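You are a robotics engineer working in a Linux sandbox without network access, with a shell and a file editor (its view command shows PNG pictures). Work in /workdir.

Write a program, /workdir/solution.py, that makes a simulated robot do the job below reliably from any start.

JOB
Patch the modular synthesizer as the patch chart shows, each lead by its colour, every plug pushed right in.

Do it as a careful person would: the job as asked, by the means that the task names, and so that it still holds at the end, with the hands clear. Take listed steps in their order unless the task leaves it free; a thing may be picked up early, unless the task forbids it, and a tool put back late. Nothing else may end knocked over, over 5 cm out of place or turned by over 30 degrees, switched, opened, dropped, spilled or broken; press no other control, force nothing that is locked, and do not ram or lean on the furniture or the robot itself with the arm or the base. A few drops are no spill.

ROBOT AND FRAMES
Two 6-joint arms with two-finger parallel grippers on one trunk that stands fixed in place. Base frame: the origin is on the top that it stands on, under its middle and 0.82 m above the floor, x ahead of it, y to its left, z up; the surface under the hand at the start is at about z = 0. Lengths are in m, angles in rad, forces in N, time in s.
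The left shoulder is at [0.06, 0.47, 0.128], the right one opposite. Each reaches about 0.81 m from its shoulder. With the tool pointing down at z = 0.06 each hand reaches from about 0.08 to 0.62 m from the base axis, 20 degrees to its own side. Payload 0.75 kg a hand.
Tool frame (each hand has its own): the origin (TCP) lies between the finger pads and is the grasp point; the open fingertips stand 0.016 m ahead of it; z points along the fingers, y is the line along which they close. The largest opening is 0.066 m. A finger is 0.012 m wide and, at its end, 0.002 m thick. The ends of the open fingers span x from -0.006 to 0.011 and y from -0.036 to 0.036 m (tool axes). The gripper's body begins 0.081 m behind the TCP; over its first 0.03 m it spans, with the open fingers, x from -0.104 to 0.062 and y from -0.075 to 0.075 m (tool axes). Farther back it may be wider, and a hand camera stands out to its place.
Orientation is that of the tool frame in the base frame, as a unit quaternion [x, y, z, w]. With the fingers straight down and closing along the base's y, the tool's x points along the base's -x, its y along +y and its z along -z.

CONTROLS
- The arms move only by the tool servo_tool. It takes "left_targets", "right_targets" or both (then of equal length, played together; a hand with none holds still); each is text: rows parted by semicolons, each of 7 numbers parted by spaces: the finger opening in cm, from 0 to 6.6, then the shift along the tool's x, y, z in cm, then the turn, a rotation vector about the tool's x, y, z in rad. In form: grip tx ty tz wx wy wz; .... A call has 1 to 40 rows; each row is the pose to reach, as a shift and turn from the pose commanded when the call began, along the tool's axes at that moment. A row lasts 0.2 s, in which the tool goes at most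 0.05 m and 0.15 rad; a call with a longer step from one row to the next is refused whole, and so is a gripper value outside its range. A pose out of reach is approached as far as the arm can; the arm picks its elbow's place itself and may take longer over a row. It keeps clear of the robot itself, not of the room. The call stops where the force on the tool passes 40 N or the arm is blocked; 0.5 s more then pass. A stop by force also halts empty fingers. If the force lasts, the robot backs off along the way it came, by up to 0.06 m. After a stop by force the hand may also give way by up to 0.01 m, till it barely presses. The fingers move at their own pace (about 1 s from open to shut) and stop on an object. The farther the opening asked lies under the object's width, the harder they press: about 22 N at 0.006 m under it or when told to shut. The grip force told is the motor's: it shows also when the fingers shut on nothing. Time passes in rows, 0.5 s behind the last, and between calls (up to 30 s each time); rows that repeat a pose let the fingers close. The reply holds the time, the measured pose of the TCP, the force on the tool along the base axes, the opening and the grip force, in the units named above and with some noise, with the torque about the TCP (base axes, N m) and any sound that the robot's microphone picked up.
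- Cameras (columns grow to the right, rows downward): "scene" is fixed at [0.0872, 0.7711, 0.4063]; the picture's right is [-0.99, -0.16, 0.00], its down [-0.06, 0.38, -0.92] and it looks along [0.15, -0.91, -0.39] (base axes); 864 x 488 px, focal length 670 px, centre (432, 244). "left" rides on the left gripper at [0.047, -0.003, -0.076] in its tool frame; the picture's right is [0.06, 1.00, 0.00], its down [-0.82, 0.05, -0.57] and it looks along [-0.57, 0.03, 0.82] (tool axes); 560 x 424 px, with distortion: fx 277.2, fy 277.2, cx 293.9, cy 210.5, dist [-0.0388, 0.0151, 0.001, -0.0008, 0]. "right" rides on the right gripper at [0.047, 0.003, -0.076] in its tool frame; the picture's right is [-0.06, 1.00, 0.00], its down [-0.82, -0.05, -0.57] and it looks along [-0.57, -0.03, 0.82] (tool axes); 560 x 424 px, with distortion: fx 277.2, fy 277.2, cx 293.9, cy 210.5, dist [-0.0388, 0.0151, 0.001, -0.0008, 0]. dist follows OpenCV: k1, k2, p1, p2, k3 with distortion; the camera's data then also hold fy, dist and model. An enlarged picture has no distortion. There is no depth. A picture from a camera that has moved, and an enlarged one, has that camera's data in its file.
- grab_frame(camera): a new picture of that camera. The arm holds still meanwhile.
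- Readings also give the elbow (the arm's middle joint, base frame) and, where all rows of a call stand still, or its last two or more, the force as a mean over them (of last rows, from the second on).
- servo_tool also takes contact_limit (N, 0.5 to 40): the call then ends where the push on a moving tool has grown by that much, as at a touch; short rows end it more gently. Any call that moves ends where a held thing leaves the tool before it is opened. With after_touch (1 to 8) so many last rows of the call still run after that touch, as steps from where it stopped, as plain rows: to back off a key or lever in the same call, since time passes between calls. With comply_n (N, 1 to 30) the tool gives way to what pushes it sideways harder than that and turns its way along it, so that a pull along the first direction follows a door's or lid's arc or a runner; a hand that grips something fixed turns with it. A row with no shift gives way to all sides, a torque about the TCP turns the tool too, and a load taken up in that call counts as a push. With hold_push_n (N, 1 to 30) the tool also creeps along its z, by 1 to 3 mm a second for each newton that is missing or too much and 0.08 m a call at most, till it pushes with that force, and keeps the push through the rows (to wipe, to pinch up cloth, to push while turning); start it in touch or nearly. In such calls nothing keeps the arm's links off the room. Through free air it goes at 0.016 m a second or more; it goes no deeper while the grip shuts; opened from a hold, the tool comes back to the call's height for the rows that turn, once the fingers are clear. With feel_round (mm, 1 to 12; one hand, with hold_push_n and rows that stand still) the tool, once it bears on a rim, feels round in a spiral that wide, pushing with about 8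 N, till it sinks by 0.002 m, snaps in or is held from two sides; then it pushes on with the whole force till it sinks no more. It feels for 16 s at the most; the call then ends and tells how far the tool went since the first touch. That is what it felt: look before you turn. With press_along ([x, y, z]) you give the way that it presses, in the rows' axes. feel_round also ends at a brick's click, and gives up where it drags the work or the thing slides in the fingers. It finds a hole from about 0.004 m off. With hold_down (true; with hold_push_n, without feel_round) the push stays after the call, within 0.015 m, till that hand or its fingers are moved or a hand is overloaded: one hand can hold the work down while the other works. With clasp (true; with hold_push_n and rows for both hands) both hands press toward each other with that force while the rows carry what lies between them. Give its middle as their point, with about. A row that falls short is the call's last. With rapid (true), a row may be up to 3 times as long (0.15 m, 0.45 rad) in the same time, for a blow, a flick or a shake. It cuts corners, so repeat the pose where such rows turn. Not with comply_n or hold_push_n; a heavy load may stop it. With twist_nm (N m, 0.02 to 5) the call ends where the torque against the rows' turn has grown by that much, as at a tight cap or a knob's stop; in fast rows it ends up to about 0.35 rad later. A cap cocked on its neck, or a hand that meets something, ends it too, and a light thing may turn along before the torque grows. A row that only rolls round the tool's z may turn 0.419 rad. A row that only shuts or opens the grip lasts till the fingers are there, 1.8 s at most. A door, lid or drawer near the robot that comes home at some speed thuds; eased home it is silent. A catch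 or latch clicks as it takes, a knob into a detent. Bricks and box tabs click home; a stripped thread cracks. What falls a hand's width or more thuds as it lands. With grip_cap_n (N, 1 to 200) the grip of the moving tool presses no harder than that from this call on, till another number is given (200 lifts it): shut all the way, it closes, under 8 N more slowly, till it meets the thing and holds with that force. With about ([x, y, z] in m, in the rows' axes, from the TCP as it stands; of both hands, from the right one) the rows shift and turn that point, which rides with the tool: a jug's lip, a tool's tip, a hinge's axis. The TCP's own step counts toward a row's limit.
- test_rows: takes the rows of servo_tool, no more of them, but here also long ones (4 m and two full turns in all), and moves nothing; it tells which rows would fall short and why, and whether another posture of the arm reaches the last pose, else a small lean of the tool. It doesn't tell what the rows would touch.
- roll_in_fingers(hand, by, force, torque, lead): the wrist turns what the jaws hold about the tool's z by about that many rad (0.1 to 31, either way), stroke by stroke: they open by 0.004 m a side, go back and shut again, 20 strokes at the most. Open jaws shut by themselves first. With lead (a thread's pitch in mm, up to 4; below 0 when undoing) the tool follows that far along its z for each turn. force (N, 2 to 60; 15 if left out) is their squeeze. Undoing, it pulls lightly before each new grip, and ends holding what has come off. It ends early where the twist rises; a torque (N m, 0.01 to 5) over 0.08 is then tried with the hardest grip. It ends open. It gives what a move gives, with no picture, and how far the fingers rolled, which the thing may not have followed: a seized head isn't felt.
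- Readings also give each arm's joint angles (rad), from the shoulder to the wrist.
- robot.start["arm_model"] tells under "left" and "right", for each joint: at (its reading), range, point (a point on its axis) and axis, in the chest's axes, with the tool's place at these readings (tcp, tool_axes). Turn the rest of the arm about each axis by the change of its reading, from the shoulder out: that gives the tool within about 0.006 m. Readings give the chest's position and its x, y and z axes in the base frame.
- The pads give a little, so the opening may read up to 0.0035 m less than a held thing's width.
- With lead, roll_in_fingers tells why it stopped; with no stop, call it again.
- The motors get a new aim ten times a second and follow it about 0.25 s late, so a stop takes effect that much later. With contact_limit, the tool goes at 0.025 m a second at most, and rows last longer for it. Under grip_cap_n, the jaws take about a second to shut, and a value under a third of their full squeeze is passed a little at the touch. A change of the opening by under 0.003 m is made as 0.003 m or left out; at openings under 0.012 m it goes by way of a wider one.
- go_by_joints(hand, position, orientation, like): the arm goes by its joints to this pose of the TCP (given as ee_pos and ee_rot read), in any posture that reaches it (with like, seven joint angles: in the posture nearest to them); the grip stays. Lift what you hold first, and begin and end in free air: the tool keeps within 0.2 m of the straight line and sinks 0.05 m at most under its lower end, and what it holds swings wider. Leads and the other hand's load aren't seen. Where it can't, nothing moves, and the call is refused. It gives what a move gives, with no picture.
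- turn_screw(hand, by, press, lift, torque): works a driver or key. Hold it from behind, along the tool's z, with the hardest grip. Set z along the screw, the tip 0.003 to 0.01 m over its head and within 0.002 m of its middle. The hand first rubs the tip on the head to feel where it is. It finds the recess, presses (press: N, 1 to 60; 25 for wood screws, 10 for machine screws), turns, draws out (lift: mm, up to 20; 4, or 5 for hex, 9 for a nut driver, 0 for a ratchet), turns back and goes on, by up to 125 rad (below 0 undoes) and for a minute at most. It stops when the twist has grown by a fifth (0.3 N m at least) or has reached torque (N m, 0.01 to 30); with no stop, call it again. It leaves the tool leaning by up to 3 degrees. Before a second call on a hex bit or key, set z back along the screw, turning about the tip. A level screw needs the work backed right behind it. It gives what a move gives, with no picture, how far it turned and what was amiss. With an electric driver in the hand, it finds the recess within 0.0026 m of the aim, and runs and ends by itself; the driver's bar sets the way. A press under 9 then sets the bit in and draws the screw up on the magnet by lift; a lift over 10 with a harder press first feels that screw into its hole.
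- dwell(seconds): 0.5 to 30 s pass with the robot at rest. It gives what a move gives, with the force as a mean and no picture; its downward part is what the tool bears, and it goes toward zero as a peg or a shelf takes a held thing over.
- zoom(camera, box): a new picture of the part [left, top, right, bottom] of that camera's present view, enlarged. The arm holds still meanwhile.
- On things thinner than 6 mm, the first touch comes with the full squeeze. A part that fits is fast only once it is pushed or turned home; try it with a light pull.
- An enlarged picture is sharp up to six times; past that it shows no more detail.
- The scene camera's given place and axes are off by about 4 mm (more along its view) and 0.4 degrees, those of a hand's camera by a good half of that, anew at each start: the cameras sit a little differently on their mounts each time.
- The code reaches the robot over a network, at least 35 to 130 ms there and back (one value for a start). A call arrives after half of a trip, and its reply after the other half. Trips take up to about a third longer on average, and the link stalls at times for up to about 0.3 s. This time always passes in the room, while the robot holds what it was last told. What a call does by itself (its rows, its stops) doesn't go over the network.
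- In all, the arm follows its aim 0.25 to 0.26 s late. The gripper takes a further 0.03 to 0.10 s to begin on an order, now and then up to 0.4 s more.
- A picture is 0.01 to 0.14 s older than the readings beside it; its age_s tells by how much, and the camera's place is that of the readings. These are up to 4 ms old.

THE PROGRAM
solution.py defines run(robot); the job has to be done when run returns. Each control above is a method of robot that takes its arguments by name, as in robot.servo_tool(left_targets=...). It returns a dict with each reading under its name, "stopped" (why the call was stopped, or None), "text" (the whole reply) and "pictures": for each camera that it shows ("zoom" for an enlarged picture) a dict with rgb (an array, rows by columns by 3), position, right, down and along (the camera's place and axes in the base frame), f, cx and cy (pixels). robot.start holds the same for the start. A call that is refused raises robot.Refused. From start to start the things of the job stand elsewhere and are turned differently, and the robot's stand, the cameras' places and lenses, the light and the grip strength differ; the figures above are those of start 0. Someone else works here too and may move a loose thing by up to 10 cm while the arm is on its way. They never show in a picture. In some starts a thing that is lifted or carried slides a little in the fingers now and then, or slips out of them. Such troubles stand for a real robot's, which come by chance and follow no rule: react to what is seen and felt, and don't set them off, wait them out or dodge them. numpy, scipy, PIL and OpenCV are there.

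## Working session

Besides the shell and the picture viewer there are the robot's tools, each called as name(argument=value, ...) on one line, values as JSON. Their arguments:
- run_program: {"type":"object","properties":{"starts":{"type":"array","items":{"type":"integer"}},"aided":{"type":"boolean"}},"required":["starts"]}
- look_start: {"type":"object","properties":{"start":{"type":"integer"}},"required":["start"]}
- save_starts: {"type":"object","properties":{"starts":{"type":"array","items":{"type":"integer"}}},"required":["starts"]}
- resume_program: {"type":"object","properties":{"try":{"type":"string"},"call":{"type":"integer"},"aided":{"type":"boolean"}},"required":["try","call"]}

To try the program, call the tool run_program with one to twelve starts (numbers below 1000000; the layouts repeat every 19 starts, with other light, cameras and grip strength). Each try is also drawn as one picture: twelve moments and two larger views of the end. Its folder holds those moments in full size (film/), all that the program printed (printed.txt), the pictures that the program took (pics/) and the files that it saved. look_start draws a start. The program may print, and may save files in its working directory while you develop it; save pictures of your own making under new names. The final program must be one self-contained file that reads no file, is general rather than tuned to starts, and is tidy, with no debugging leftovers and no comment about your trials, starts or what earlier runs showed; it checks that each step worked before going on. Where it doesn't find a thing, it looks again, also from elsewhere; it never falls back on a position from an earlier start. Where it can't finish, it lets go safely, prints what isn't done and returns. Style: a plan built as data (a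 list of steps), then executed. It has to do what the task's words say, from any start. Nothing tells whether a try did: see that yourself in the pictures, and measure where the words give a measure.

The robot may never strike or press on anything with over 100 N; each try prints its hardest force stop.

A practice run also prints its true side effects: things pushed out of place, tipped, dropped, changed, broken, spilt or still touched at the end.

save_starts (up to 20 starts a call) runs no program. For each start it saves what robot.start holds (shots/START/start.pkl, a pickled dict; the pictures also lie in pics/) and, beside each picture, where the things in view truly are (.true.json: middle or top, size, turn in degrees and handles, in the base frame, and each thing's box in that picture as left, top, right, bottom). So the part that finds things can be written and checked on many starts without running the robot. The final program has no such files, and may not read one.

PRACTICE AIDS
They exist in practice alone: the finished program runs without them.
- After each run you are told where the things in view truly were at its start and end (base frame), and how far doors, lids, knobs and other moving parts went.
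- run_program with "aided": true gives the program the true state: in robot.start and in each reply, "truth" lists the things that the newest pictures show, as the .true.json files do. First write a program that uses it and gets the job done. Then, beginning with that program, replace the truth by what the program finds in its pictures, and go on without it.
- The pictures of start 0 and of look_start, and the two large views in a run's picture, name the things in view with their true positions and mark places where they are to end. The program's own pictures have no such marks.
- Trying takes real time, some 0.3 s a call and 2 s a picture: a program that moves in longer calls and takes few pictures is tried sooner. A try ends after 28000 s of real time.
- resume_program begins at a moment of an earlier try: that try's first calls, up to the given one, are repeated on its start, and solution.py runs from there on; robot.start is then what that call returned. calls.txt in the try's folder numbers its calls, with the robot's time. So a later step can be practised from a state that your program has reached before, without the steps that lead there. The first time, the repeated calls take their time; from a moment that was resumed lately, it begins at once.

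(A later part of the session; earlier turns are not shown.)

```bash
cd /workdir && cat src/f_room.py
```

```text
# ---------------------------------------------------------------- holds

# A hold is a plug's pose in the tool frame.  The plug lies across the middle of the pads.
PAD, FINGERTIP = np.array([0.0033, 0.0, 0.0115]), np.array([0.0037, 0.0, 0.016])
ON_PIN, ON_BARREL, ON_REAR = -0.0085, 0.013, 0.018
UPRIGHT = 0.44
ON_CORD, AJAR, WIDE = 0.0018, 0.024, 0.066
Grasp = collections.namedtuple("Grasp", "cost hand plug hold pose opening")


def hold_at(slant, behind):
    """The plug slanted from the fingers' way towards the camera, gripped so far behind its shoulder."""
    axis = spin(Y, slant) @ UP
    return PAD + axis * np.asarray(behind)[..., None], axis


def slant_and_behind(hold):
    return np.arctan2(hold[1][0], hold[1][2]), (hold[0] - PAD) @ hold[1]


def is_upright(hold):
    """Whether a plug held so can be pushed home."""
    slant, behind = slant_and_behind(hold)
    return 0.15 < slant < 0.88 and 0.0075 < behind < 0.022


def next_holds(hold):
    """The holds in which the other hand may take a plug, with their costs."""
    if slant_and_behind(hold)[1] < 0.0:
        return [(hold_at(UPRIGHT, ON_BARREL), 0.0), (hold_at(0.6, ON_BARREL), 0.8), (hold_at(UPRIGHT, ON_REAR), 0.8)]
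    return [(hold_at(slant, ON_PIN), cost) for slant, cost in ((np.pi / 2, 0.3), (-np.pi / 2, 0.0), (-2.1, 0.1))]


def frame_of(axis, aside):
    y = unit(aside - dot(aside, axis)[..., None] * axis)
    return np.stack([np.cross(y, axis), y, axis], -1)


def grasp_pose(plug, hold, roll):
    """The tool's pose that holds a plug so; at rolls of 0 and pi the fingers close level."""
    rot = frame_of(plug[1], np.cross(UP, plug[1]) + 1e-6 * Y) @ spin(UP, roll) @ undo(frame_of(hold[1], Y))
    return plug[0] - apply(rot, hold[0]), rot


def aim(plug, hold, rot, slack=0.0):
    """The pose nearest to the axes `rot` that holds a plug so, to within an angle of `slack`."""
    for _ in range(2):
        error = np.cross(rot @ hold[1], plug[1])
        rot = turn(unit(error) * beyond(norm(error), slack)) @ rot
    behind = slant_and_behind(hold)[1]
    return plug[0] - plug[1] * behind - rot @ (hold[0] - hold[1] * behind), rot


def backed(pose, way):
    return pose[0] - way * pose[1][..., 2], pose[1]


def raised(pose, heights):
    return pose[0] + np.asarray(heights)[..., None] * UP, pose[1]


def along_plug(plug, backs=(0.001, 0.006, 0.012, 0.018, 0.023, 0.03)):
    return plug[0] - np.array(backs)[:, None] * plug[1]


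# ---------------------------------------------------------------- planning

def cheapest(costs, extra, tries=150):
    """The index with the least cost plus extra cost, and that sum.

    The extra cost is slow to reckon; `extra` is told the bound from which on it no longer matters.
    """
    best, least = None, np.inf
    for i in np.argsort(np.nan_to_num(costs, nan=np.inf))[:tries]:
        if not costs[i] < least:
            break
        total = costs[i] + extra(i, least - costs[i])
        if total < least:
            best, least = i, total
    return best, least


def unless(condition):
    return np.where(condition, 0.0, np.inf)


def strain(hand, q):
    """The cost of a posture: near to the arm's limits, twisted, far from the present one, or like one that failed."""
    room = hand.chain.room(q)
    return (unless(room > 0.08) + 3 * beyond(0.35, room) + 0.5 * beyond(np.abs(q[..., 3]), 1.5)
            + 0.06 * np.abs(q - hand.joints()).sum(-1) + sum(3 * beyond(0.5, norm(q - other)) for other in hand.balked))


def hand_gap(hand, q, opening, other):
    """How far a hand stays from the other one, given as its posture and opening."""
    pose, other_pose = hand.chain.true_pose(q), hand.other.chain.true_pose(other[0])
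    arm, other_arm = hand.chain.forearm(q), hand.other.chain.forearm(other[0])
    return np.min([gripper(opening).gap(pose, gripper(other[1]), other_pose),
                   gripper(opening).distance(into(pose, other_arm)).min(-1) - 0.045,
                   gripper(other[1]).distance(into(other_pose, arm)).min(-1) - 0.045,
                   norm(arm[..., None, :] - other_arm).min((-1, -2)) - 0.09], 0)


def brush(pose, opening, cords, margin):
    """How near a hand comes to cords: 0 beyond the margin, 1 at a finger's touch, 3 where it may hook one."""
    points = into(pose, cords)
    nearness = beyond(1.0, gripper(opening).distance(points) / margin) ** 2
    return np.max(nearness * np.where(points[..., 2] < -0.06, 3.0, 1.0), axis=-1, initial=0.0)


def nuisance(points, places):
    """How far points of cords reach into the room that a hand needs to set plugs at these places."""
    needed = np.interp(points[..., 2], (0.09, 0.125, 0.16), (0.028, 0.05, 0.1))
    return np.maximum(beyond(needed, norm(points[..., None, :2] - places[:, :2]).min(-1)), beyond(points[..., 2], 0.125))


def looking(along=-UP, unlike=(), apart=0.5, steepest=1.0):
    """The cost of lines of sight that are to run about `along`, and `apart` from those in the list `unlike`."""
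    return lambda sights: 2 * (1 - sights @ along) + 40 * beyond(-sights[:, 2], steepest) + sum(
        5 * beyond(apart, np.arccos(np.minimum(np.abs(sights @ sight), 1))) for sight in unlike)


class Room:
    """What the hands keep clear of: the mat, boxes, balls (place and radius), cords and the robot itself.

    `far_end` is the other plug of the lead in hand, and `tethered` tells whether that is in a jack.
    """

    def __init__(self, shoulders):
        self.rng = np.random.default_rng(0)
        self.robot = np.array([[0, 0, z, 0.07] for z in np.arange(0, 0.6, 0.04)]
                              + [[x, y, z, 0.093] for x, y, _ in shoulders for z in (0, 0.04, 0.08, 0.12)])
        self.boxes, self.balls = Body([box((0.1, 0.6), (-0.3, 0.2), (0, 0.07))]), self.robot
        self.cords, self.far_end, self.tethered = np.zeros((0, 3)), None, False

    def furnish(self, panel, chart=None, jacks=(), cords=()):
        """Set up the synthesizer, the chart's corners, plugs in these jacks, and cords."""
        case = panel.world(box(HALF_CASE[0] * np.array([-1, 1]), HALF_CASE[1] * np.array([-1, 1]), (-PANEL_Z, 0)))
        self.boxes = Body([case] + ([] if chart is None else [chart]))
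        plugs = [np.r_[panel.jack(jack) + z * UP, 0.0055] for jack in jacks for z in np.arange(0.004, 0.04, 0.007)]
        self.balls = np.vstack([self.robot, np.c_[case, np.zeros(8)], np.c_[panel.world(KNOBS), np.full(6, 0.009)], *plugs])
        self.cords = np.vstack([np.zeros((0, 3)), *cords])

    def cords_for(self, hand):
        """The cords at rest, and that of a plug in the other hand."""
        other = hand.other
        if other.hold is None:
            return self.cords
        return np.vstack([self.cords, arch(to_world(other.pose(), other.hold), self.far_end)[6:]])

    def stretch(self, plug):
        """How far a plug has drawn its cord out from a jack; it is taut at about 0.24."""
        return self.tethered * norm(top_of(plug, 0.03) - top_of(self.far_end, 0.03))

    def free_space(self, points):
        """How far points are from the boxes and balls."""
        return np.minimum(self.boxes.distance(points), (norm(points[..., None, :] - self.balls[:, :3]) - self.balls[:, 3]).min(-1))

    def gap(self, hand, q, opening, floor=MAT_Z):
        """How far a hand stays from everything hard."""
        pose, body = hand.chain.true_pose(q), gripper(opening)
        points = out_of(pose, body.points)
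        return np.min([points[..., 2].min(-1) - floor, self.boxes.distance(points).min(-1),
                       self.boxes.distance(hand.chain.forearm(q)).min(-1) - 0.045,
                       body.distance(into(pose, hand.chain.upper_arm(q))).min(-1) - 0.05,
                       (body.distance(into(pose, self.balls[:, :3])) - self.balls[:, 3]).min(-1)], 0)

    def hidden(self, view, points, cords):
        """The share of some points that a view doesn't show."""
        rays = unit(view.place - points)
        seen = in_sight(view, points) & ~self.boxes.blocks(points + 0.004 * rays, view.place)
        balls = np.vstack([self.balls, np.c_[cords, np.full(len(cords), 0.003)]])
        ahead = balls[:, :3] @ rays.T - dot(points, rays)
        passes = cdist(balls[:, :3], points, "sqeuclidean") - ahead ** 2 < (balls[:, 3:] + 0.002) ** 2
        passes &= (ahead > 0.0) & (ahead < norm(view.place - points)) & (cdist(balls[:, :2], points[:, :2]) > 0.008)
        return 1 - np.mean(seen & ~passes.any(0))

    def paths(self, hand, goal):
        """Paths of postures to `goal`: direct, straight up and down at the ends, and by ways round."""
        chain, start, rng = hand.chain, hand.joints(), self.rng

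        def shaft(q):
            postures = chain.true_joints(*raised(chain.true_pose(q), np.arange(0.03, 0.4, 0.03)))
            return postures[np.cumprod(chain.room(postures) > 0.02) > 0], chain.true_pose(q)[0][2]

        def way(first, vias, last):
            return [*up[:int(beyond(first, start_z) / 0.03)], *vias, *down[:int(beyond(last, goal_z) / 0.03)][::-1]]

        (up, start_z), (down, goal_z), (middle, rot) = shaft(start), shaft(goal), chain.true_pose((start + goal) / 2)
        vias = chain.true_joints(middle + rng.normal([0, 0.1 * chain.shoulder[1], 0.05], 0.07, (60, 3)), rot)
        options = [way(z, [], z) for z in np.arange(0.06, 0.37, 0.03)]
        options += [way(rng.uniform(0.1, 0.35), [via] * int(chain.room(via) > 0.02), rng.uniform(0.1, 0.35)) for via in vias]
        return [np.vstack([np.linspace(a, b, int(np.abs((b - a) * [2, 2, 2, 1, 1, 0.9]).max() / 0.12) + 2)[1:]
                           for a, b in zip([start] + vias, vias + [goal])]) for vias in options]

    def route(self, hand, goal):
        """A clear path of postures to `goal`; None if none is found."""
        chain, start, other = hand.chain, hand.joints(), (hand.other.joints(), hand.other.opening())
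        opening, ends = max(hand.opening(), round(hand.grip, 3)), chain.true_pose(np.array([start, goal]))
        paths, cords = self.paths(hand, goal), self.cords_for(hand)
        high = 0.24 if len(cords) and hand.hold is None else 0.16

        def gaps(q):
            return np.minimum(self.gap(hand, q, opening), hand_gap(hand, q, opening, other))

        def stretch(pose):
            return 0.0 if hand.hold is None else self.stretch(to_world(pose, hand.hold)).max()

        def extra(i, bound):
            p, rot = pose = chain.true_pose(paths[i])
            steps = np.diff(np.vstack([ends[0][0], p]), axis=0)
            aside = norm(steps[:, :2]) + 0.07 * norm(np.diff(np.vstack([ends[1][:1], rot]), axis=0).reshape(-1, 9))
            cost = (150 * brush(pose, opening, cords, 0.03) @ (aside + 0.15 * np.abs(steps[:, 2]))
                    + 100 * aside @ beyond(high, p[:, 2]) + 100 * beyond(stretch(pose), 0.19))
            if cost > bound or stretch(pose) > max(0.225, stretch(ends) + 0.004):
                return np.inf
            gap = gaps(paths[i])
            wanted = np.minimum(0.035 if hand.hold else 0.02, np.minimum(
                at_start + 0.2 * norm(p - ends[0][0]), at_goal + 0.2 * norm(p - ends[0][1]))) - 0.003
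            return cost + 300 * beyond(wanted, gap).sum() + unless(np.all(gap > np.minimum(0.3 * wanted, wanted)))

        at_start, at_goal = gaps(np.array([start, goal]))
        best = cheapest(np.array([0.02 * len(path) for path in paths]), extra)[0] if at_goal >= 0 else None
        return None if best is None else paths[best]

    def viewpoint(self, hand, points, distances, wish, other=None):
        """A posture from which a hand sees some points, and its cost; `wish` gives that of the lines of sight.

        `other` gives the postures that the other hand will take meanwhile, and its opening.
        """
        n, rng, cords = 6000, self.rng, self.cords_for(hand)
        rot = tool_axes(rng.uniform(-np.pi, np.pi, n), rng.uniform(-1.1, 1.1, n), rng.uniform(-0.7, 0.7, n))
        sights = apply(rot, unit(rng.uniform([-0.7, -0.05, 1], [-0.1, 0.05, 1], (n, 3))))
        ranges = rng.uniform(*distances, n)
        p = points.mean(0) - sights * ranges[:, None] - rot @ hand.mount[0]
        q = hand.chain.true_joints(p, rot)
        costs = strain(hand, q) + wish(sights) + 4 * (ranges - distances[0])
        busy = hand.other.hold is not None
        postures, width = other or (np.array([hand.other.joints() if busy else hand.other.parked]), hand.other.opening())

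        def extra(i, bound):
            near = brush(raised((p[i], rot[i]), (0.0, 0.04)), WIDE, cords, 0.05).max()
            cost = 8 * near + 8 * self.hidden(hand.imagine(q[i], WIDE, (postures[0], width)), points, cords)
            return cost + unless(cost < bound and near < 0.8 and self.gap(hand, q[i], WIDE) > 0.03
                                 and hand_gap(hand.other, postures, width, (q[i], WIDE)).min() > 0.03)

        best, cost = cheapest(costs, extra, 400)
        return (None, np.inf) if best is None else (q[best], cost)

    def plan_setting(self, hand, hold, place, toward):
        """The pose at which a hand has a plug home at `place`, with its cord going off `toward` a point."""
        p, rot = grasp_pose((place, -UP), hold, np.arange(72) * np.pi / 36)
        q, above = hand.chain.true_joints(p, rot), hand.chain.true_joints(p + 0.07 * UP, rot)
        out = hand.chain.true_joints(*backed((p, rot), 0.05))
        costs = (np.max([strain(hand, posture) for posture in (q, above, out)], 0)
                 + 0.4 * unit(rot[:, :2, 0]) @ unit((toward - place)[:2]) + 0.4)

        def extra(i, _):
            gap = self.gap(hand, np.array([q[i], out[i], (q[i] + above[i]) / 2]), 0.019).min()
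            view = hand.imagine(hand.chain.true_joints(p[i] + 0.02 * UP, rot[i]), 0.009, (hand.other.parked, WIDE))
            hidden = self.hidden(view, along_plug((place, -UP), np.linspace(0, 0.035, 8)), self.cords)
            near = brush(raised((p[i], rot[i]), np.arange(0, 0.13, 0.02)), 0.012, self.cords, 0.015).sum()
            return unless(gap > 0.0005) + 150 * beyond(0.006, gap) + 0.35 * near + 2 * hidden

        best, cost = cheapest(costs, extra)
        return (None, np.inf) if best is None else ((p[best], rot[best]), cost)

    def reaching_in(self, pose, opening, cords):
        """What it costs in cords touched to come down, go in along the fingers and shut them."""
        way = np.vstack([backed(pose, np.array([[0.0], [0.02]]))[0], raised(backed(pose, 0.04), np.arange(0, 0.1, 0.03))[0]])
        return 0.5 * brush((way, pose[1]), opening, cords, 0.012).sum() + 2 * brush(pose, 0.004, cords, 0.004)

    def plan_grasp(self, hand, plug, setting_costs):
        """How a hand best takes a loose plug, given what it costs each hand to set it; None if it can't.

        A plug taken by its pin is set by the other hand, and one taken by its barrel by the same.
        """
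        holds = [(slant, behind) for slant in np.r_[UPRIGHT, 0.62, np.radians(np.r_[-90:-44:15, 60:91:15])]
                 for behind in (ON_BARREL, ON_REAR)] + [(np.radians(slant), ON_PIN) for slant in (-135, -120, -105, -90, -75, 90, 105)]
        slant, behind, roll, shallow, narrow = np.array([(*hold, *rest) for hold in holds for rest in itertools.product(
            np.arange(24) * np.pi / 12, (0.0, 0.002), (0, 1))]).T
        opening = np.where(narrow, np.where(behind == ON_PIN, 0.009, 0.015), AJAR)
        shoulder, axis = hold_at(slant, behind)
        shoulder = shoulder + shallow[:, None] * UP
        p, rot = grasp_pose(plug, (shoulder, axis), roll)
        q, before = hand.chain.true_joints(p, rot), hand.chain.true_joints(*backed((p, rot), 0.05))
        floor = min(MAT_Z, (plug[0] + PIN * plug[1])[2], middle_of(plug)[2] - 0.004)
        lowest = (p + rot @ FINGERTIP)[:, 2] - np.abs(rot[:, 2, 0]) * 0.005 - np.abs(rot[:, 2, 1]) * (opening / 2 + 0.001)
        upright = np.abs(slant - 0.5) < 0.2
        later = np.where(behind == ON_PIN, setting_costs[hand.other.name] + 0.8, setting_costs[hand.name] + 1.3 * ~upright)
        costs = (np.maximum(strain(hand, q), strain(hand, before)) + later + 0.3 * (behind == ON_REAR)
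                 + unless(rot[:, 2, 2] < -0.3) + 1.5 * (1 + rot[:, 2, 2]) + 2 * np.abs(rot[:, 2, 1]) + np.abs(np.cos(slant)) * ~upright
                 + unless(lowest > floor - 0.0035) + 400 * beyond(floor - 0.001, lowest) + 250 * shallow + 0.6 * narrow)
        cords = self.cords[norm(self.cords - top_of(plug, 0.005)) > 0.022]

        def extra(i, _):
            gap = self.gap(hand, np.array([q[i], (q[i] + before[i]) / 2, before[i]]), opening[i], floor - 0.007).min()
            return np.inf if gap < -0.0025 else 600 * beyond(0.003, gap) + self.reaching_in((p[i], rot[i]), opening[i], cords)

        i, cost = cheapest(costs, extra, 1200)
        if i is None:
            return None
        lift = beyond(floor - 0.0005, lowest[i])
        return Grasp(cost, hand, plug, (shoulder[i] - lift * UP @ rot[i] * [1, 0, 1], axis[i]), raised((p[i], rot[i]), lift), opening[i])

    def meetings(self, giver):
        """The ways in which the other hand can take the plug: hold, pose in the giver's frame, cost."""
        taker, ways, rest = giver.other, [], (np.zeros(3), np.eye(3))
        body, points = gripper(AJAR), along_plug(giver.hold)
        for hold, cost in next_holds(giver.hold):
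            p, rot = grasp_pose(giver.hold, hold, np.arange(24) * np.pi / 12)
            gaps = np.min([body.gap(backed((p, rot), a), body, backed(rest, b))
                           for a, b in ((0, 0), (0.025, 0), (0, 0.025))], 0)
            for i in np.flatnonzero(gaps > 0.0015):
                before = backed((p[i], rot[i]), 0.03)
                views = [copy.copy(hand.lens) for hand in (giver, taker)]
                for view, hand, pose in zip(views, (giver, taker), (rest, before)):
                    view.place, view.axes = hand.camera_at(*pose)
                    view.hands = [(rest, giver.opening()), (before, AJAR)]
                seen = min(np.mean(in_sight(view, outline(giver.hold, view.place)[0])) for view in views)
                alike = abs(np.prod([unit(points.mean(0) - view.place) for view in views], 0).sum())
                ways.append((hold, (p[i], rot[i]), cost + 250 * beyond(0.006, gaps[i]) + 4 * beyond(0.6, seen)
                             + 5 * beyond(alike, 0.75)))
        return ways

    def plan_meeting(self, giver, target):
        """Where the hands meet on the way to `target`: the giver's posture, and the taker's pose and hold."""
        taker, ways, n, rng = giver.other, self.meetings(giver), 400000, self.rng
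        if not ways:
            return None
        way, far = rng.integers(len(ways), size=n), top_of(self.far_end, 0.03)
        rot = Rotation.from_quat(rng.normal(size=(n, 4))).as_matrix()
        taker_rot = rot @ np.array([pose[1] for _, pose, _ in ways])[way]
        keep = np.maximum(rot[:, 2, 2], taker_rot[:, 2, 2]) < 0.05
        way, rot, taker_rot = way[keep], rot[keep], taker_rot[keep]
        p = rng.uniform([0.15, far[1] - 0.2, 0.12], [0.44, far[1] + 0.2, 0.3], (len(way), 3))
        taker_p = p + apply(rot, np.array([pose[0] for _, pose, _ in ways])[way])
        q, taking = giver.chain.true_joints(p, rot), taker.chain.true_joints(taker_p, taker_rot)
        plug = to_world((p, rot), giver.hold)
        costs = (np.array([cost for _, _, cost in ways])[way] + strain(giver, q) + strain(taker, taking)
                 + 0.06 * np.abs(q - giver.joints()).sum(1) + 0.7 * (2 + rot[:, 2, 2] + taker_rot[:, 2, 2])
                 + 0.4 * (1 + dot(unit(far - top_of(plug, 0.03)), plug[1])) + 2 * norm(p - target) + 3 * norm(p - giver.pose()[0])
                 + 20 * beyond(norm(top_of(plug, 0.03) - far), 0.17) + unless(self.stretch(plug) < 0.2))
        if is_upright(ways[0][0]):
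            costs += 0.6 * (1 - dot(taker_rot[:, :, 0], unit(UP - plug[1] * plug[1][:, 2:])))
        for axes, place in ((rot, p), (taker_rot, taker_p)):
            for part in (PAD, [0, 0.07, -0.085], [0, -0.07, -0.085], [-0.11, 0, -0.11]) if len(self.cords) else ():
                costs += 40 * beyond(0.04, cKDTree(self.cords).query(place + axes @ part, distance_upper_bound=0.04)[0])

        def extra(i, _):
            giving, coming = (backed(pose, np.array([[0.0], [0.06]])) for pose in ((p[i], rot[i]), (taker_p[i], taker_rot[i])))
            after, before = giver.chain.true_joints(*giving), taker.chain.true_joints(*coming)
            if min(giver.chain.room(after).min(), taker.chain.room(before).min()) < 0.05:
                return np.inf
            if min(self.gap(giver, after, AJAR).min(), self.gap(taker, before, AJAR).min()) < 0.03:
                return np.inf
            own = arch((plug[0][i], plug[1][i]), self.far_end)[6:]
            return unless(hand_gap(giver, q[i], AJAR, (taking[i], AJAR)) > 0.0) + sum(
                5 * brush(poses, AJAR, self.cords, 0.045).max() + 0.4 * brush(poses, AJAR, own, 0.015).max() for poses in (giving, coming))

        i, _ = cheapest(costs, extra, 400)
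        return None if i is None else (q[i], (taker_p[i], taker_rot[i]), ways[way[i]][0])

    def plan_laying(self, hand):
        """A posture near by at which the plug in a hand is just over a free spot; None if there is none."""
        n, rng = 6000, self.rng
        rot = tool_axes(rng.uniform(-np.pi, np.pi, n), rng.uniform(-0.9, 0.9, n))
        p = self.far_end[0] * [1, 1, 0] + rng.uniform([-0.2, -0.25, 0.02], [0.2, 0.25, 0.09], (n, 3))
        plug, q = to_world((p, rot), hand.hold), hand.chain.true_joints(p, rot)
        costs = (strain(hand, q) + unless(np.minimum(plug[0] + PIN * plug[1], top_of(plug))[:, 2] > MAT_Z + 0.005)
                 + 20 * middle_of(plug)[:, 2] + 3 * norm(p - hand.pose()[0]) + unless(self.stretch(plug) < 0.21)
                 + 60 * beyond(0.05, self.free_space(p)) + 30 * beyond(0.06, norm(p - self.far_end[0])))

        def extra(i, _):
            clear = self.gap(hand, q[i], AJAR, -0.02) > 0.015 and self.gap(hand, q[i], AJAR) > 0.002
            return self.reaching_in((p[i], rot[i]), AJAR, self.cords) if clear else np.inf

        i, _ = cheapest(costs, extra, 600)
        return None if i is None else q[i]

    def plan_pull(self, hand, cord, pulls):
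        """How a hand best takes a cord and carries it: its cost, the tool's axes and the TCP's path.

        Each of `pulls` is the index of a point of the cord, the path for that point, and a cost.
        """
        grip, others = PAD - 0.004 * UP, self.cords[norm(self.cords[:, None] - cord).min(1) > 1e-6]
        pull, slant, roll = np.array(list(itertools.product(
            range(len(pulls)), np.radians([-130, -110, -90, -70, -50, 50, 70, 90, 110, 130]), np.arange(24) * np.pi / 12))).T
        index, paths, costs = (np.array(column)[pull.astype(int)] for column in zip(*pulls))
        _, rot = grasp_pose((cord[index], unit(cord[index + 1] - cord[index - 1])), (grip, spin(Y, slant) @ UP), roll)
        paths = paths - (rot @ grip)[:, None]
        costs = costs + 2 * (1 + rot[:, 2, 2]) + 0.7 * np.abs(np.cos(slant)) + np.max([
            strain(hand, hand.chain.true_joints(p, rot))
            for p in (backed((paths[:, 0], rot), 0.05)[0], paths[:, 0], paths[:, len(paths[0]) // 2], paths[:, -1])], 0)

        def extra(i, _):
            postures = hand.chain.true_joints(paths[i], rot[i])
            if hand.chain.room(postures).min() < 0.05 or self.gap(hand, postures, AJAR).min() < 0.002:
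                return np.inf
            rest = np.vstack([others, cord[np.abs(np.arange(len(cord)) - index[i]) > 4]])
            return self.reaching_in((paths[i, 0], rot[i]), AJAR, rest) + 0.2 * brush((paths[i], rot[i]), 0.004, others, 0.012).sum()

        i, cost = cheapest(costs, extra, 300)
        return (np.inf, None, None) if i is None else (cost, rot[i], paths[i])


def swing(point, target, tops, reaches):
    """A path for a point of a cord: on an arc round the tops of its plugs, and within reach of them."""
    s, middle = np.linspace(0, 1, 13)[:, None], np.mean(tops, 0)
    a, b = point - middle, target - middle
    ways = unit((1 - s) * unit(a) + s * unit(b) + np.sin(np.pi * s) * (0.1 + 0.4 * norm(unit(a) - unit(b))) * UP)
    path = middle + ways * ((1 - s) * norm(a) + s * norm(b))
    for top, reach in list(zip(tops, reaches)) * 3:
        path -= unit(path - top) * beyond(norm(path - top), max(reach, norm(point - top)))[:, None]
    return path
```

```bash
cd /workdir && cat src/a_base.py
```

```text
"""Patch a modular synthesizer as its patch chart shows.

The panel's jacks serve as the target on which both arms and their cameras are calibrated.
Each plug is picked up where it lies and passed between the hands until one holds it upright.
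That hand sets it over its jack and pushes it home while the other hand's camera watches.
"""
import collections
import copy
import functools
import itertools

import cv2
import numpy as np
from scipy import ndimage
from scipy.spatial import ConvexHull, cKDTree
from scipy.spatial.distance import cdist
from scipy.spatial.transform import Rotation

HANDS = ("left", "right")
X, Y, UP = np.eye(3)

# The synthesizer, in its own frame: origin in the middle of the panel, x towards the knobs.
PANEL_Z = 0.054
MAT_Z = 0.008
HALF_CASE = np.array([0.075, 0.154])
JACKS = {(c, r): np.array([0.0145 - 0.034 * r, 0.12 - 0.048 * c, 0.0])
         for c in range(6) for r in range(3)}
GRID = np.array(list(JACKS.values()))
KNOBS = np.array([[0.061, 0.12 - 0.048 * c, 0.006] for c in range(6)])
RING_RADIUS = 0.0056


class Trouble(Exception):
    """A step did not work out."""


def say(*words):
    print(*words, flush=True)


# ---------------------------------------------------------------- geometry
# Most of these work on single vectors and rotations as well as on stacks of them.

def unit(v):
    v = np.asarray(v, float)
    return v / (np.linalg.norm(v, axis=-1, keepdims=True) + 1e-12)


def norm(v):
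    return np.linalg.norm(v, axis=-1)


def dot(u, v):
    return np.sum(u * v, axis=-1)


def apply(rot, v):
    return (rot @ np.asarray(v)[..., None])[..., 0]


def undo(rot):
    return np.swapaxes(rot, -1, -2)


def turn(vector):
    return cv2.Rodrigues(np.asarray(vector, float))[0]


def turn_of(matrix):
    return Rotation.from_matrix(matrix).as_rotvec()


def spin(axis, angle):
    x, y, z = axis
    cross, angle = np.array([[0, -z, y], [z, 0, -x], [-y, x, 0]]), np.asarray(angle)[..., None, None]
    return np.eye(3) + np.sin(angle) * cross + (1 - np.cos(angle)) * (cross @ cross)


def wrap(angle):
    return (angle + np.pi) % (2 * np.pi) - np.pi


def angle_about(axis, u, v):
    return np.arctan2(np.cross(u, v) @ axis, dot(u, v) - (u @ axis) * (v @ axis))


def tool_axes(heading, pitch=0.0, roll=0.0):
    """Fingers down with the tool's x along `heading`, then pitched about y and rolled about x."""
    return spin(UP, heading) @ np.diag([1.0, -1.0, -1.0]) @ spin(Y, pitch) @ spin(X, roll)


def beyond(value, limit):
    return np.maximum(value - limit, 0.0)


def gauss_newton(residuals, x, steps, rounds):
    """Least squares with a numerical Jacobian; returns the solution and its information matrix."""
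    x = np.array(x, float)
    for _ in range(rounds):
        e = residuals(x)
        jac = np.array([(residuals(x + d) - e) / h for d, h in zip(np.diag(steps), steps)]).T
        info = jac.T @ jac
        x -= np.linalg.solve(info, jac.T @ e)
    return x, info


class View:
    """A picture with the place and the axes (right, down, along) of its camera."""

    def __init__(self, picture, place=None, axes=None):
        told = np.array([picture[k] for k in ("right", "down", "along")], float).T
        self.told_place = np.array(picture["position"], float)
        self.told_axes = Rotation.from_matrix(told).as_matrix()
        self.place = self.told_place if place is None else place
        self.axes = self.told_axes if axes is None else axes
        self.rgb = np.asarray(picture["rgb"])
        self.size = np.array(self.rgb.shape[1::-1])
        self.focal = np.array([picture["f"], picture.get("fy", picture["f"])], float)
        self.centre = np.array([picture["cx"], picture["cy"]], float) - 0.5
        self.dist = np.array(picture.get("dist", np.zeros(5)), float)

    def project(self, points, place=None, axes=None):
        d = (points - (self.place if place is None else place)) @ (self.axes if axes is None else axes)
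        x, y = np.moveaxis(d[..., :2] / np.maximum(d[..., 2:], 1e-4), -1, 0)
        k1, k2, p1, p2, k3 = self.dist
        r = np.minimum(x * x + y * y, 3.0)
        g = 1 + r * (k1 + r * (k2 + r * k3))
        bent = [x * g + 2 * p1 * x * y + p2 * (r + 2 * np.minimum(x * x, 3.0)),
                y * g + 2 * p2 * x * y + p1 * (r + 2 * np.minimum(y * y, 3.0))]
        return np.stack(bent, -1) * self.focal + self.centre

    def rays(self, pixels):
        flat = ((np.asarray(pixels, float) - self.centre) / self.focal).reshape(-1, 1, 2)
        flat = cv2.undistortPoints(flat, np.eye(3), self.dist)[:, 0]
        return unit(np.c_[flat, np.ones(len(flat))] @ self.axes.T)

    def on_level(self, pixels, z):
        rays = self.rays(pixels)
        return self.place + rays * ((z - self.place[2]) / np.minimum(rays[:, 2:], -1e-3))

    def shows(self, pixels, margin=0):
        return np.all((pixels >= margin) & (pixels <= self.size - 1 - margin), axis=-1)

    def sample(self, image, points):
        """The image's values where an (m, n, 3) array of points falls; zero outside."""
        pixels = np.clip(self.project(points), -1e4, 1e4).astype(np.float32)
        return cv2.remap(image, pixels[..., 0], pixels[..., 1], cv2.INTER_LINEAR)

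    def grey(self):
        return self.rgb.astype(np.float32).mean(2)


def level_map(centre, axes, half, step):
    """Points of a level raster about `centre`; rows run along the first axis."""
    a, b = (np.arange(-round(h / step), round(h / step) + 1) * step for h in half)
    return centre + a[:, None, None] * axes[:, 0] + b[None, :, None] * axes[:, 1]


# ---------------------------------------------------------------- the arms

class Chain:
    """One arm's kinematics, and the errors between its readings and the truth.

    The errors are six joint offsets, the shift and tilt of the arm's foot, and the shift and
    turn of the camera on its mount.
    """
    SPREAD = np.array([0.05] * 6 + [0.005] * 3 + [0.01] * 2 + [0.002] * 3 + [0.003] * 3)
    WAIST_AT_TRUNK = 1.335

    def __init__(self, start, hand):
        model = start["arm_model"][hand]
        chest, origin = np.array(start["chest axes"], float).T, np.array(start["chest position"])
        moving = [i for i, axis in enumerate(model["axis"]) if norm(axis) > 0.5]
        self.moving = moving
        self.at = np.array(model["at"])[moving]
        self.low, self.high = np.array(model["range"])[moving].T
        self.points = np.array(model["point"])[moving] @ chest.T + origin
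        self.axes = unit(np.array(model["axis"])[moving] @ chest.T)
        self.tcp = chest @ model["tcp"] + origin
        self.tool = Rotation.from_matrix(chest @ np.array(model["tool_axes"]).T).as_matrix()
        self.shoulder = self.points[1]
        self.errors = np.zeros(len(self.SPREAD))

    def links(self, q):
        """The TCP, the tool's axes and the joints' places as the readings would give them."""
        rot, shift, joints = np.eye(3), np.zeros(np.shape(q)[:-1] + (3,)), []
        for axis, point, angle in zip(self.axes, self.points, (q - self.at).T):
            joints.append(rot @ point + shift)
            rot = rot @ spin(axis, angle)
            shift = joints[-1] - rot @ point
        return rot @ self.tcp + shift, rot @ self.tool, joints

    def read_pose(self, q):
        return self.links(q)[:2]

    def read_joints(self, p, rot):
        """The joint angles (elbow up, wrist bent forward) for a pose; NaN if out of reach."""
        a, (_, shoulder, elbow, _, wrist, _) = self.axes, self.points
        change = rot @ self.tool.T
        goal = p + change @ (wrist - self.tcp) - shoulder
        upper, fore = elbow - shoulder, wrist - elbow
        bend = (dot(goal, goal) - upper @ upper - fore @ fore) / (2 * norm(upper) * norm(fore))
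        now = angle_about(a[2], upper, fore)
        t2 = np.sign(now) * np.arccos(np.where(np.abs(bend) <= 1, bend, np.nan)) - now
        t0 = angle_about(a[0], wrist - shoulder, goal)
        t1 = angle_about(a[1], upper + spin(a[2], t2) @ fore, apply(spin(a[0], -t0), goal))
        rest = undo(spin(a[0], t0) @ spin(a[1], t1) @ spin(a[2], t2)) @ change
        last = rest @ a[5]
        t4 = np.arccos(np.clip(last @ a[3], -1, 1)) - self.at[4]
        t3 = angle_about(a[3], spin(a[4], t4) @ a[5], last)
        rest = undo(spin(a[3], t3) @ spin(a[4], t4)) @ rest
        t5 = angle_about(a[5], a[4], rest @ a[4])
        return wrap(self.at + np.stack([t0, t1, t2, t3, t4, t5], -1))

    def true_pose(self, q, errors=None):
        e = self.errors if errors is None else errors
        p, rot = self.read_pose(q + e[:6])
        tilt = turn([e[9], e[10], 0.0])
        return self.shoulder + (p - self.shoulder) @ tilt.T + e[6:9], tilt @ rot

    def true_joints(self, p, rot):
        """The readings at which the tool truly has this pose; NaN if out of reach."""
        e = self.errors
        tilt = turn([e[9], e[10], 0.0])
        return wrap(self.read_joints(self.shoulder + (p - e[6:9] - self.shoulder) @ tilt, tilt.T @ rot) - e[:6])

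    def true_camera(self, q, place, axes, errors=None):
        """Where a hand camera truly is whose place and axes are told so at the readings q."""
        e = self.errors if errors is None else errors
        (p0, r0), (p, rot) = self.read_pose(q), self.true_pose(q, e)
        return p + rot @ (r0.T @ (place - p0) + e[11:14]), rot @ turn(e[14:17]) @ r0.T @ axes

    def jacobian(self, q, point):
        """How a point of the tool frame moves with each joint."""
        p, rot = self.true_pose(q + 1e-5 * np.eye(7, 6))
        places = p + rot @ point
        return (places[:6] - places[6]).T / 1e-5

    def forearm(self, q):
        """Points along the forearm and the wrist."""
        p, _, joints = self.links(q)
        elbow, wrist = joints[2], joints[4]
        return np.stack([elbow + s * (wrist - elbow) for s in (0.2, 0.4, 0.6, 0.8, 1)] + [0.8 * wrist + 0.2 * p], -2)

    def upper_arm(self, q):
        elbow = self.links(q)[2][2]
        return np.stack([self.shoulder + s * (elbow - self.shoulder) for s in np.linspace(0.15, 0.9, 6)], -2)

    def room(self, q):
        """How far the arm is from its stops, a stretched elbow, a straight wrist and the trunk."""
        limits = [(q - self.low).min(-1), (self.high - q).min(-1), q[..., 2] - 0.2, q[..., 4] - 0.2,
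                  4 * (self.WAIST_AT_TRUNK - q[..., 0])]
        return np.nan_to_num(np.min(limits, 0), nan=-1.0)


class Hand:
    """Moves one arm in true coordinates.

    Friction makes every joint stop short of its command.  The command therefore leads the goal
    by a sag and half a dead band for each joint, which are learnt from move to move.
    """
    HALF_BAND = np.array([0.002, 0.019, 0.007, 0.004, 0.005, 0.003])

    def __init__(self, link, name):
        self.link, self.name = link, name
        self.chain = Chain(link.state, name)
        self.grip = min(link.state[name + "_width"], 0.066)
        self.command = self.read_pose()
        self.lead = np.c_[np.zeros(6), self.HALF_BAND]
        self.doubt = np.array([np.diag([h, h / 3]) ** 2 for h in self.HALF_BAND])
        self.way = np.zeros(6)
        self.white, self.other, self.hold, self.parked = np.ones(3), None, None, None
        self.balked = []
        self.lens = View(link.state["pictures"][name])
        p, rot = self.read_pose()
        self.mount = rot.T @ (self.lens.told_place - p), rot.T @ self.lens.told_axes

    def read(self, what):
        return self.link.state[f"{self.name}_{what}"]

    def read_pose(self):
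        return np.array(self.read("ee_pos")), Rotation.from_quat(self.read("ee_rot")).as_matrix()

    def joints(self):
        told = np.array(self.read("joint angles"))[self.chain.moving]
        fine = self.chain.read_joints(*self.read_pose())
        return fine if np.abs(fine - told).max() < 0.02 else told

    def pose(self):
        return self.chain.true_pose(self.joints())

    def opening(self):
        return round(self.read("width"), 3)

    def grips_plug(self):
        """Whether the fingers are shut on something as thick as a plug's pin or barrel."""
        return self.grip == 0.0 and 0.0008 < self.read("width") < 0.0115

    def camera_at(self, p, rot):
        e = self.chain.errors
        return p + rot @ (self.mount[0] + e[11:14]), rot @ turn(e[14:17]) @ self.mount[1]

    def servo(self, poses):
        """Send poses, given like the readings, as the rows of one call."""
        p0, r0 = self.command
        rows = [np.r_[100 * self.grip, 100 * r0.T @ (p - p0), turn_of(r0.T @ rot)] for p, rot in poses]
        text = "; ".join(" ".join(f"{x:.5f}" for x in row) for row in rows)
        reply = self.link.call("servo_tool", **{self.name + "_targets": text})
        self.command = poses[-1]
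        stopped = reply["stopped"] or ("out of reach" if "out of reach" in reply["text"] else None)
        if stopped:
            self.take_up_command()
            raise Trouble(f"the {self.name} hand was stopped: {stopped}")

    def take_up_command(self):
        """Give the present pose as an absolute command, so that the command is known again."""
        self.command, self.way = self.read_pose(), np.zeros(6)
        p, rot = self.chain.read_pose(self.joints() + self.lead[:, 0])
        try:
            self.link.call("go_by_joints", hand=self.name, position=list(p), like=self.read("joint angles"),
                           orientation=list(Rotation.from_matrix(rot).as_quat()))
            self.command = p, rot
        except Trouble:
            self.doubt[:, 0, 0] += (2 * self.HALF_BAND) ** 2

        self.grip = opening
        self.servo([self.command] * 2)

    def follow(self, path, pace=0.03):
        """Follow a path of joint readings."""
        before = self.joints()
        poses, q = [self.command], before
        for goal in path:
            self.way = np.where(np.abs(goal - q) > 0.0007, np.sign(goal - q), self.way)
            q = np.where(np.abs(goal - q) > 0.0007, goal, q)
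            aim = goal + self.lead[:, 0] + self.lead[:, 1] * self.way
            (p0, r0), (p, rot) = poses[-1], self.chain.read_pose(aim)
            twist = turn_of(r0.T @ rot)
            count = int(max(norm(p - p0) / pace, norm(twist) / 0.14)) + 1
            poses += [(p0 + (p - p0) * i / count, r0 @ turn(twist * i / count)) for i in range(1, count + 1)]
        poses = poses[1:] + poses[-1:]
        for i in range(0, len(poses), 21):
            self.servo(poses[i:i + 21])
        self.learn(path[-1] - self.joints(), np.abs(path[-1] - before).max())

    def rest(self):
        """Put the command in the middle of the dead bands, so that the arm doesn't creep."""
        self.way = np.zeros(6)
        self.servo([self.chain.read_pose(self.joints() + self.lead[:, 0])])

    def sink(self, depth, point):
        """Lower a point of the tool by the shoulder alone.  The other joints rest, lest they slip."""
        q = self.joints()
        rate = -1 / self.chain.jacobian(q, point)[2, 1]
        self.way = np.eye(6)[1] * np.sign(rate)
        steps = [0.0] + [self.lead[1, 1] + abs(rate) * depth * share for share in (0.0, 0.3, 0.6, 1.0, 1.0)]
        self.servo([self.chain.read_pose(q + self.lead[:, 0] + self.way * step) for step in steps])

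    def learn(self, short, travel):
        for j, h in enumerate(self.HALF_BAND):
            self.doubt[j] += np.diag([0.0007 ** 2 + min(travel, 1.0) * (h / 2) ** 2, min(travel, 1.0) * (h / 6) ** 2])
            seen = np.array([1.0, self.way[j]])
            gain = self.doubt[j] @ seen / (seen @ self.doubt[j] @ seen + 0.0015 ** 2)
            self.lead[j] += gain * np.clip(short[j], -3 * h - 0.01, 3 * h + 0.01)
            self.lead[j, 1] = np.clip(self.lead[j, 1], 0.3 * h, 1.6 * h)
            self.doubt[j] -= np.outer(gain, seen @ self.doubt[j])

    def move(self, p, rot, pace=0.03):
        """Go a short way in a straight line."""
        p0, r0 = self.pose()
        twist = turn_of(r0.T @ rot)
        shares = np.linspace(0, 1, int(max(norm(p - p0) / (0.9 * pace), norm(twist) / 0.11)) + 2)[1:]
        path = self.chain.true_joints(p0 + shares[:, None] * (p - p0), r0 @ spin(unit(twist), shares * norm(twist)))
        if self.chain.room(path).min() < min(0.0, self.chain.room(self.joints())) - 0.02:
            raise Trouble(f"the {self.name} hand can't reach {np.round(p, 3)}")
        self.follow(path, pace)

    def miss(self, p, rot, point):
        """How far a point of the tool frame is from where the pose (p, rot) has it."""
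        now, axes = self.pose()
        return now + axes @ point - p - rot @ point

    def settle(self, p, rot, within, point, tries):
        """Correct the pose until a point of the tool frame is that near its goal."""
        for _ in range(tries):
            if np.abs(self.miss(p, rot, point)).max() > within:
                self.move(p, rot)

    def look(self, point=None, width=None):
        """A picture of the hand's camera: whole, or enlarged to `width` metres about `point`."""
        if point is None:
            view = View(self.link.call("grab_frame", camera=self.name)["pictures"][self.name])
        else:
            place, axes = self.camera_at(*self.pose())
            size = self.lens.size
            half = np.clip(width / norm(point - place) * self.lens.focal[0] / size[0], 0.17, 1.0) * size / 2
            middle = np.clip(self.lens.project(point, place, axes), half, size - half)
            box = [int(round(x)) for x in np.r_[middle - half, middle + half]]
            view = View(self.link.call("zoom", camera=self.name, box=box)["pictures"]["zoom"])
        view.hand, view.joints, view.opening, view.white = self, self.joints(), self.read("width"), self.white
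        view.place, view.axes = self.chain.true_camera(view.joints, view.told_place, view.told_axes)
        view.tool_axes = view.axes @ self.camera_at(np.zeros(3), np.eye(3))[1].T
        view.tcp = view.place - self.camera_at(np.zeros(3), view.tool_axes)[0]
        view.hands = [((view.tcp, view.tool_axes), self.opening()), (self.other.pose(), self.other.opening())]
        return view

    def imagine(self, q, opening, other):
        """The view from a posture, without a picture; `other` is the other hand's posture and opening."""
        view, pose = copy.copy(self.lens), self.chain.true_pose(q)
        view.place, view.axes = self.camera_at(*pose)
        view.hands = [(pose, opening), (self.other.chain.true_pose(other[0]), other[1])]
        return view


class Link:
    """Calls the robot and keeps its latest readings."""

    def __init__(self, robot):
        self.robot, self.state = robot, robot.start

    def call(self, control, **arguments):
        try:
            reply = getattr(self.robot, control)(**arguments)
        except self.robot.Refused as refusal:
            raise Trouble(f"{control} was refused: {refusal}") from refusal
        if "left_ee_pos" in reply:
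            self.state = reply
        return reply
```

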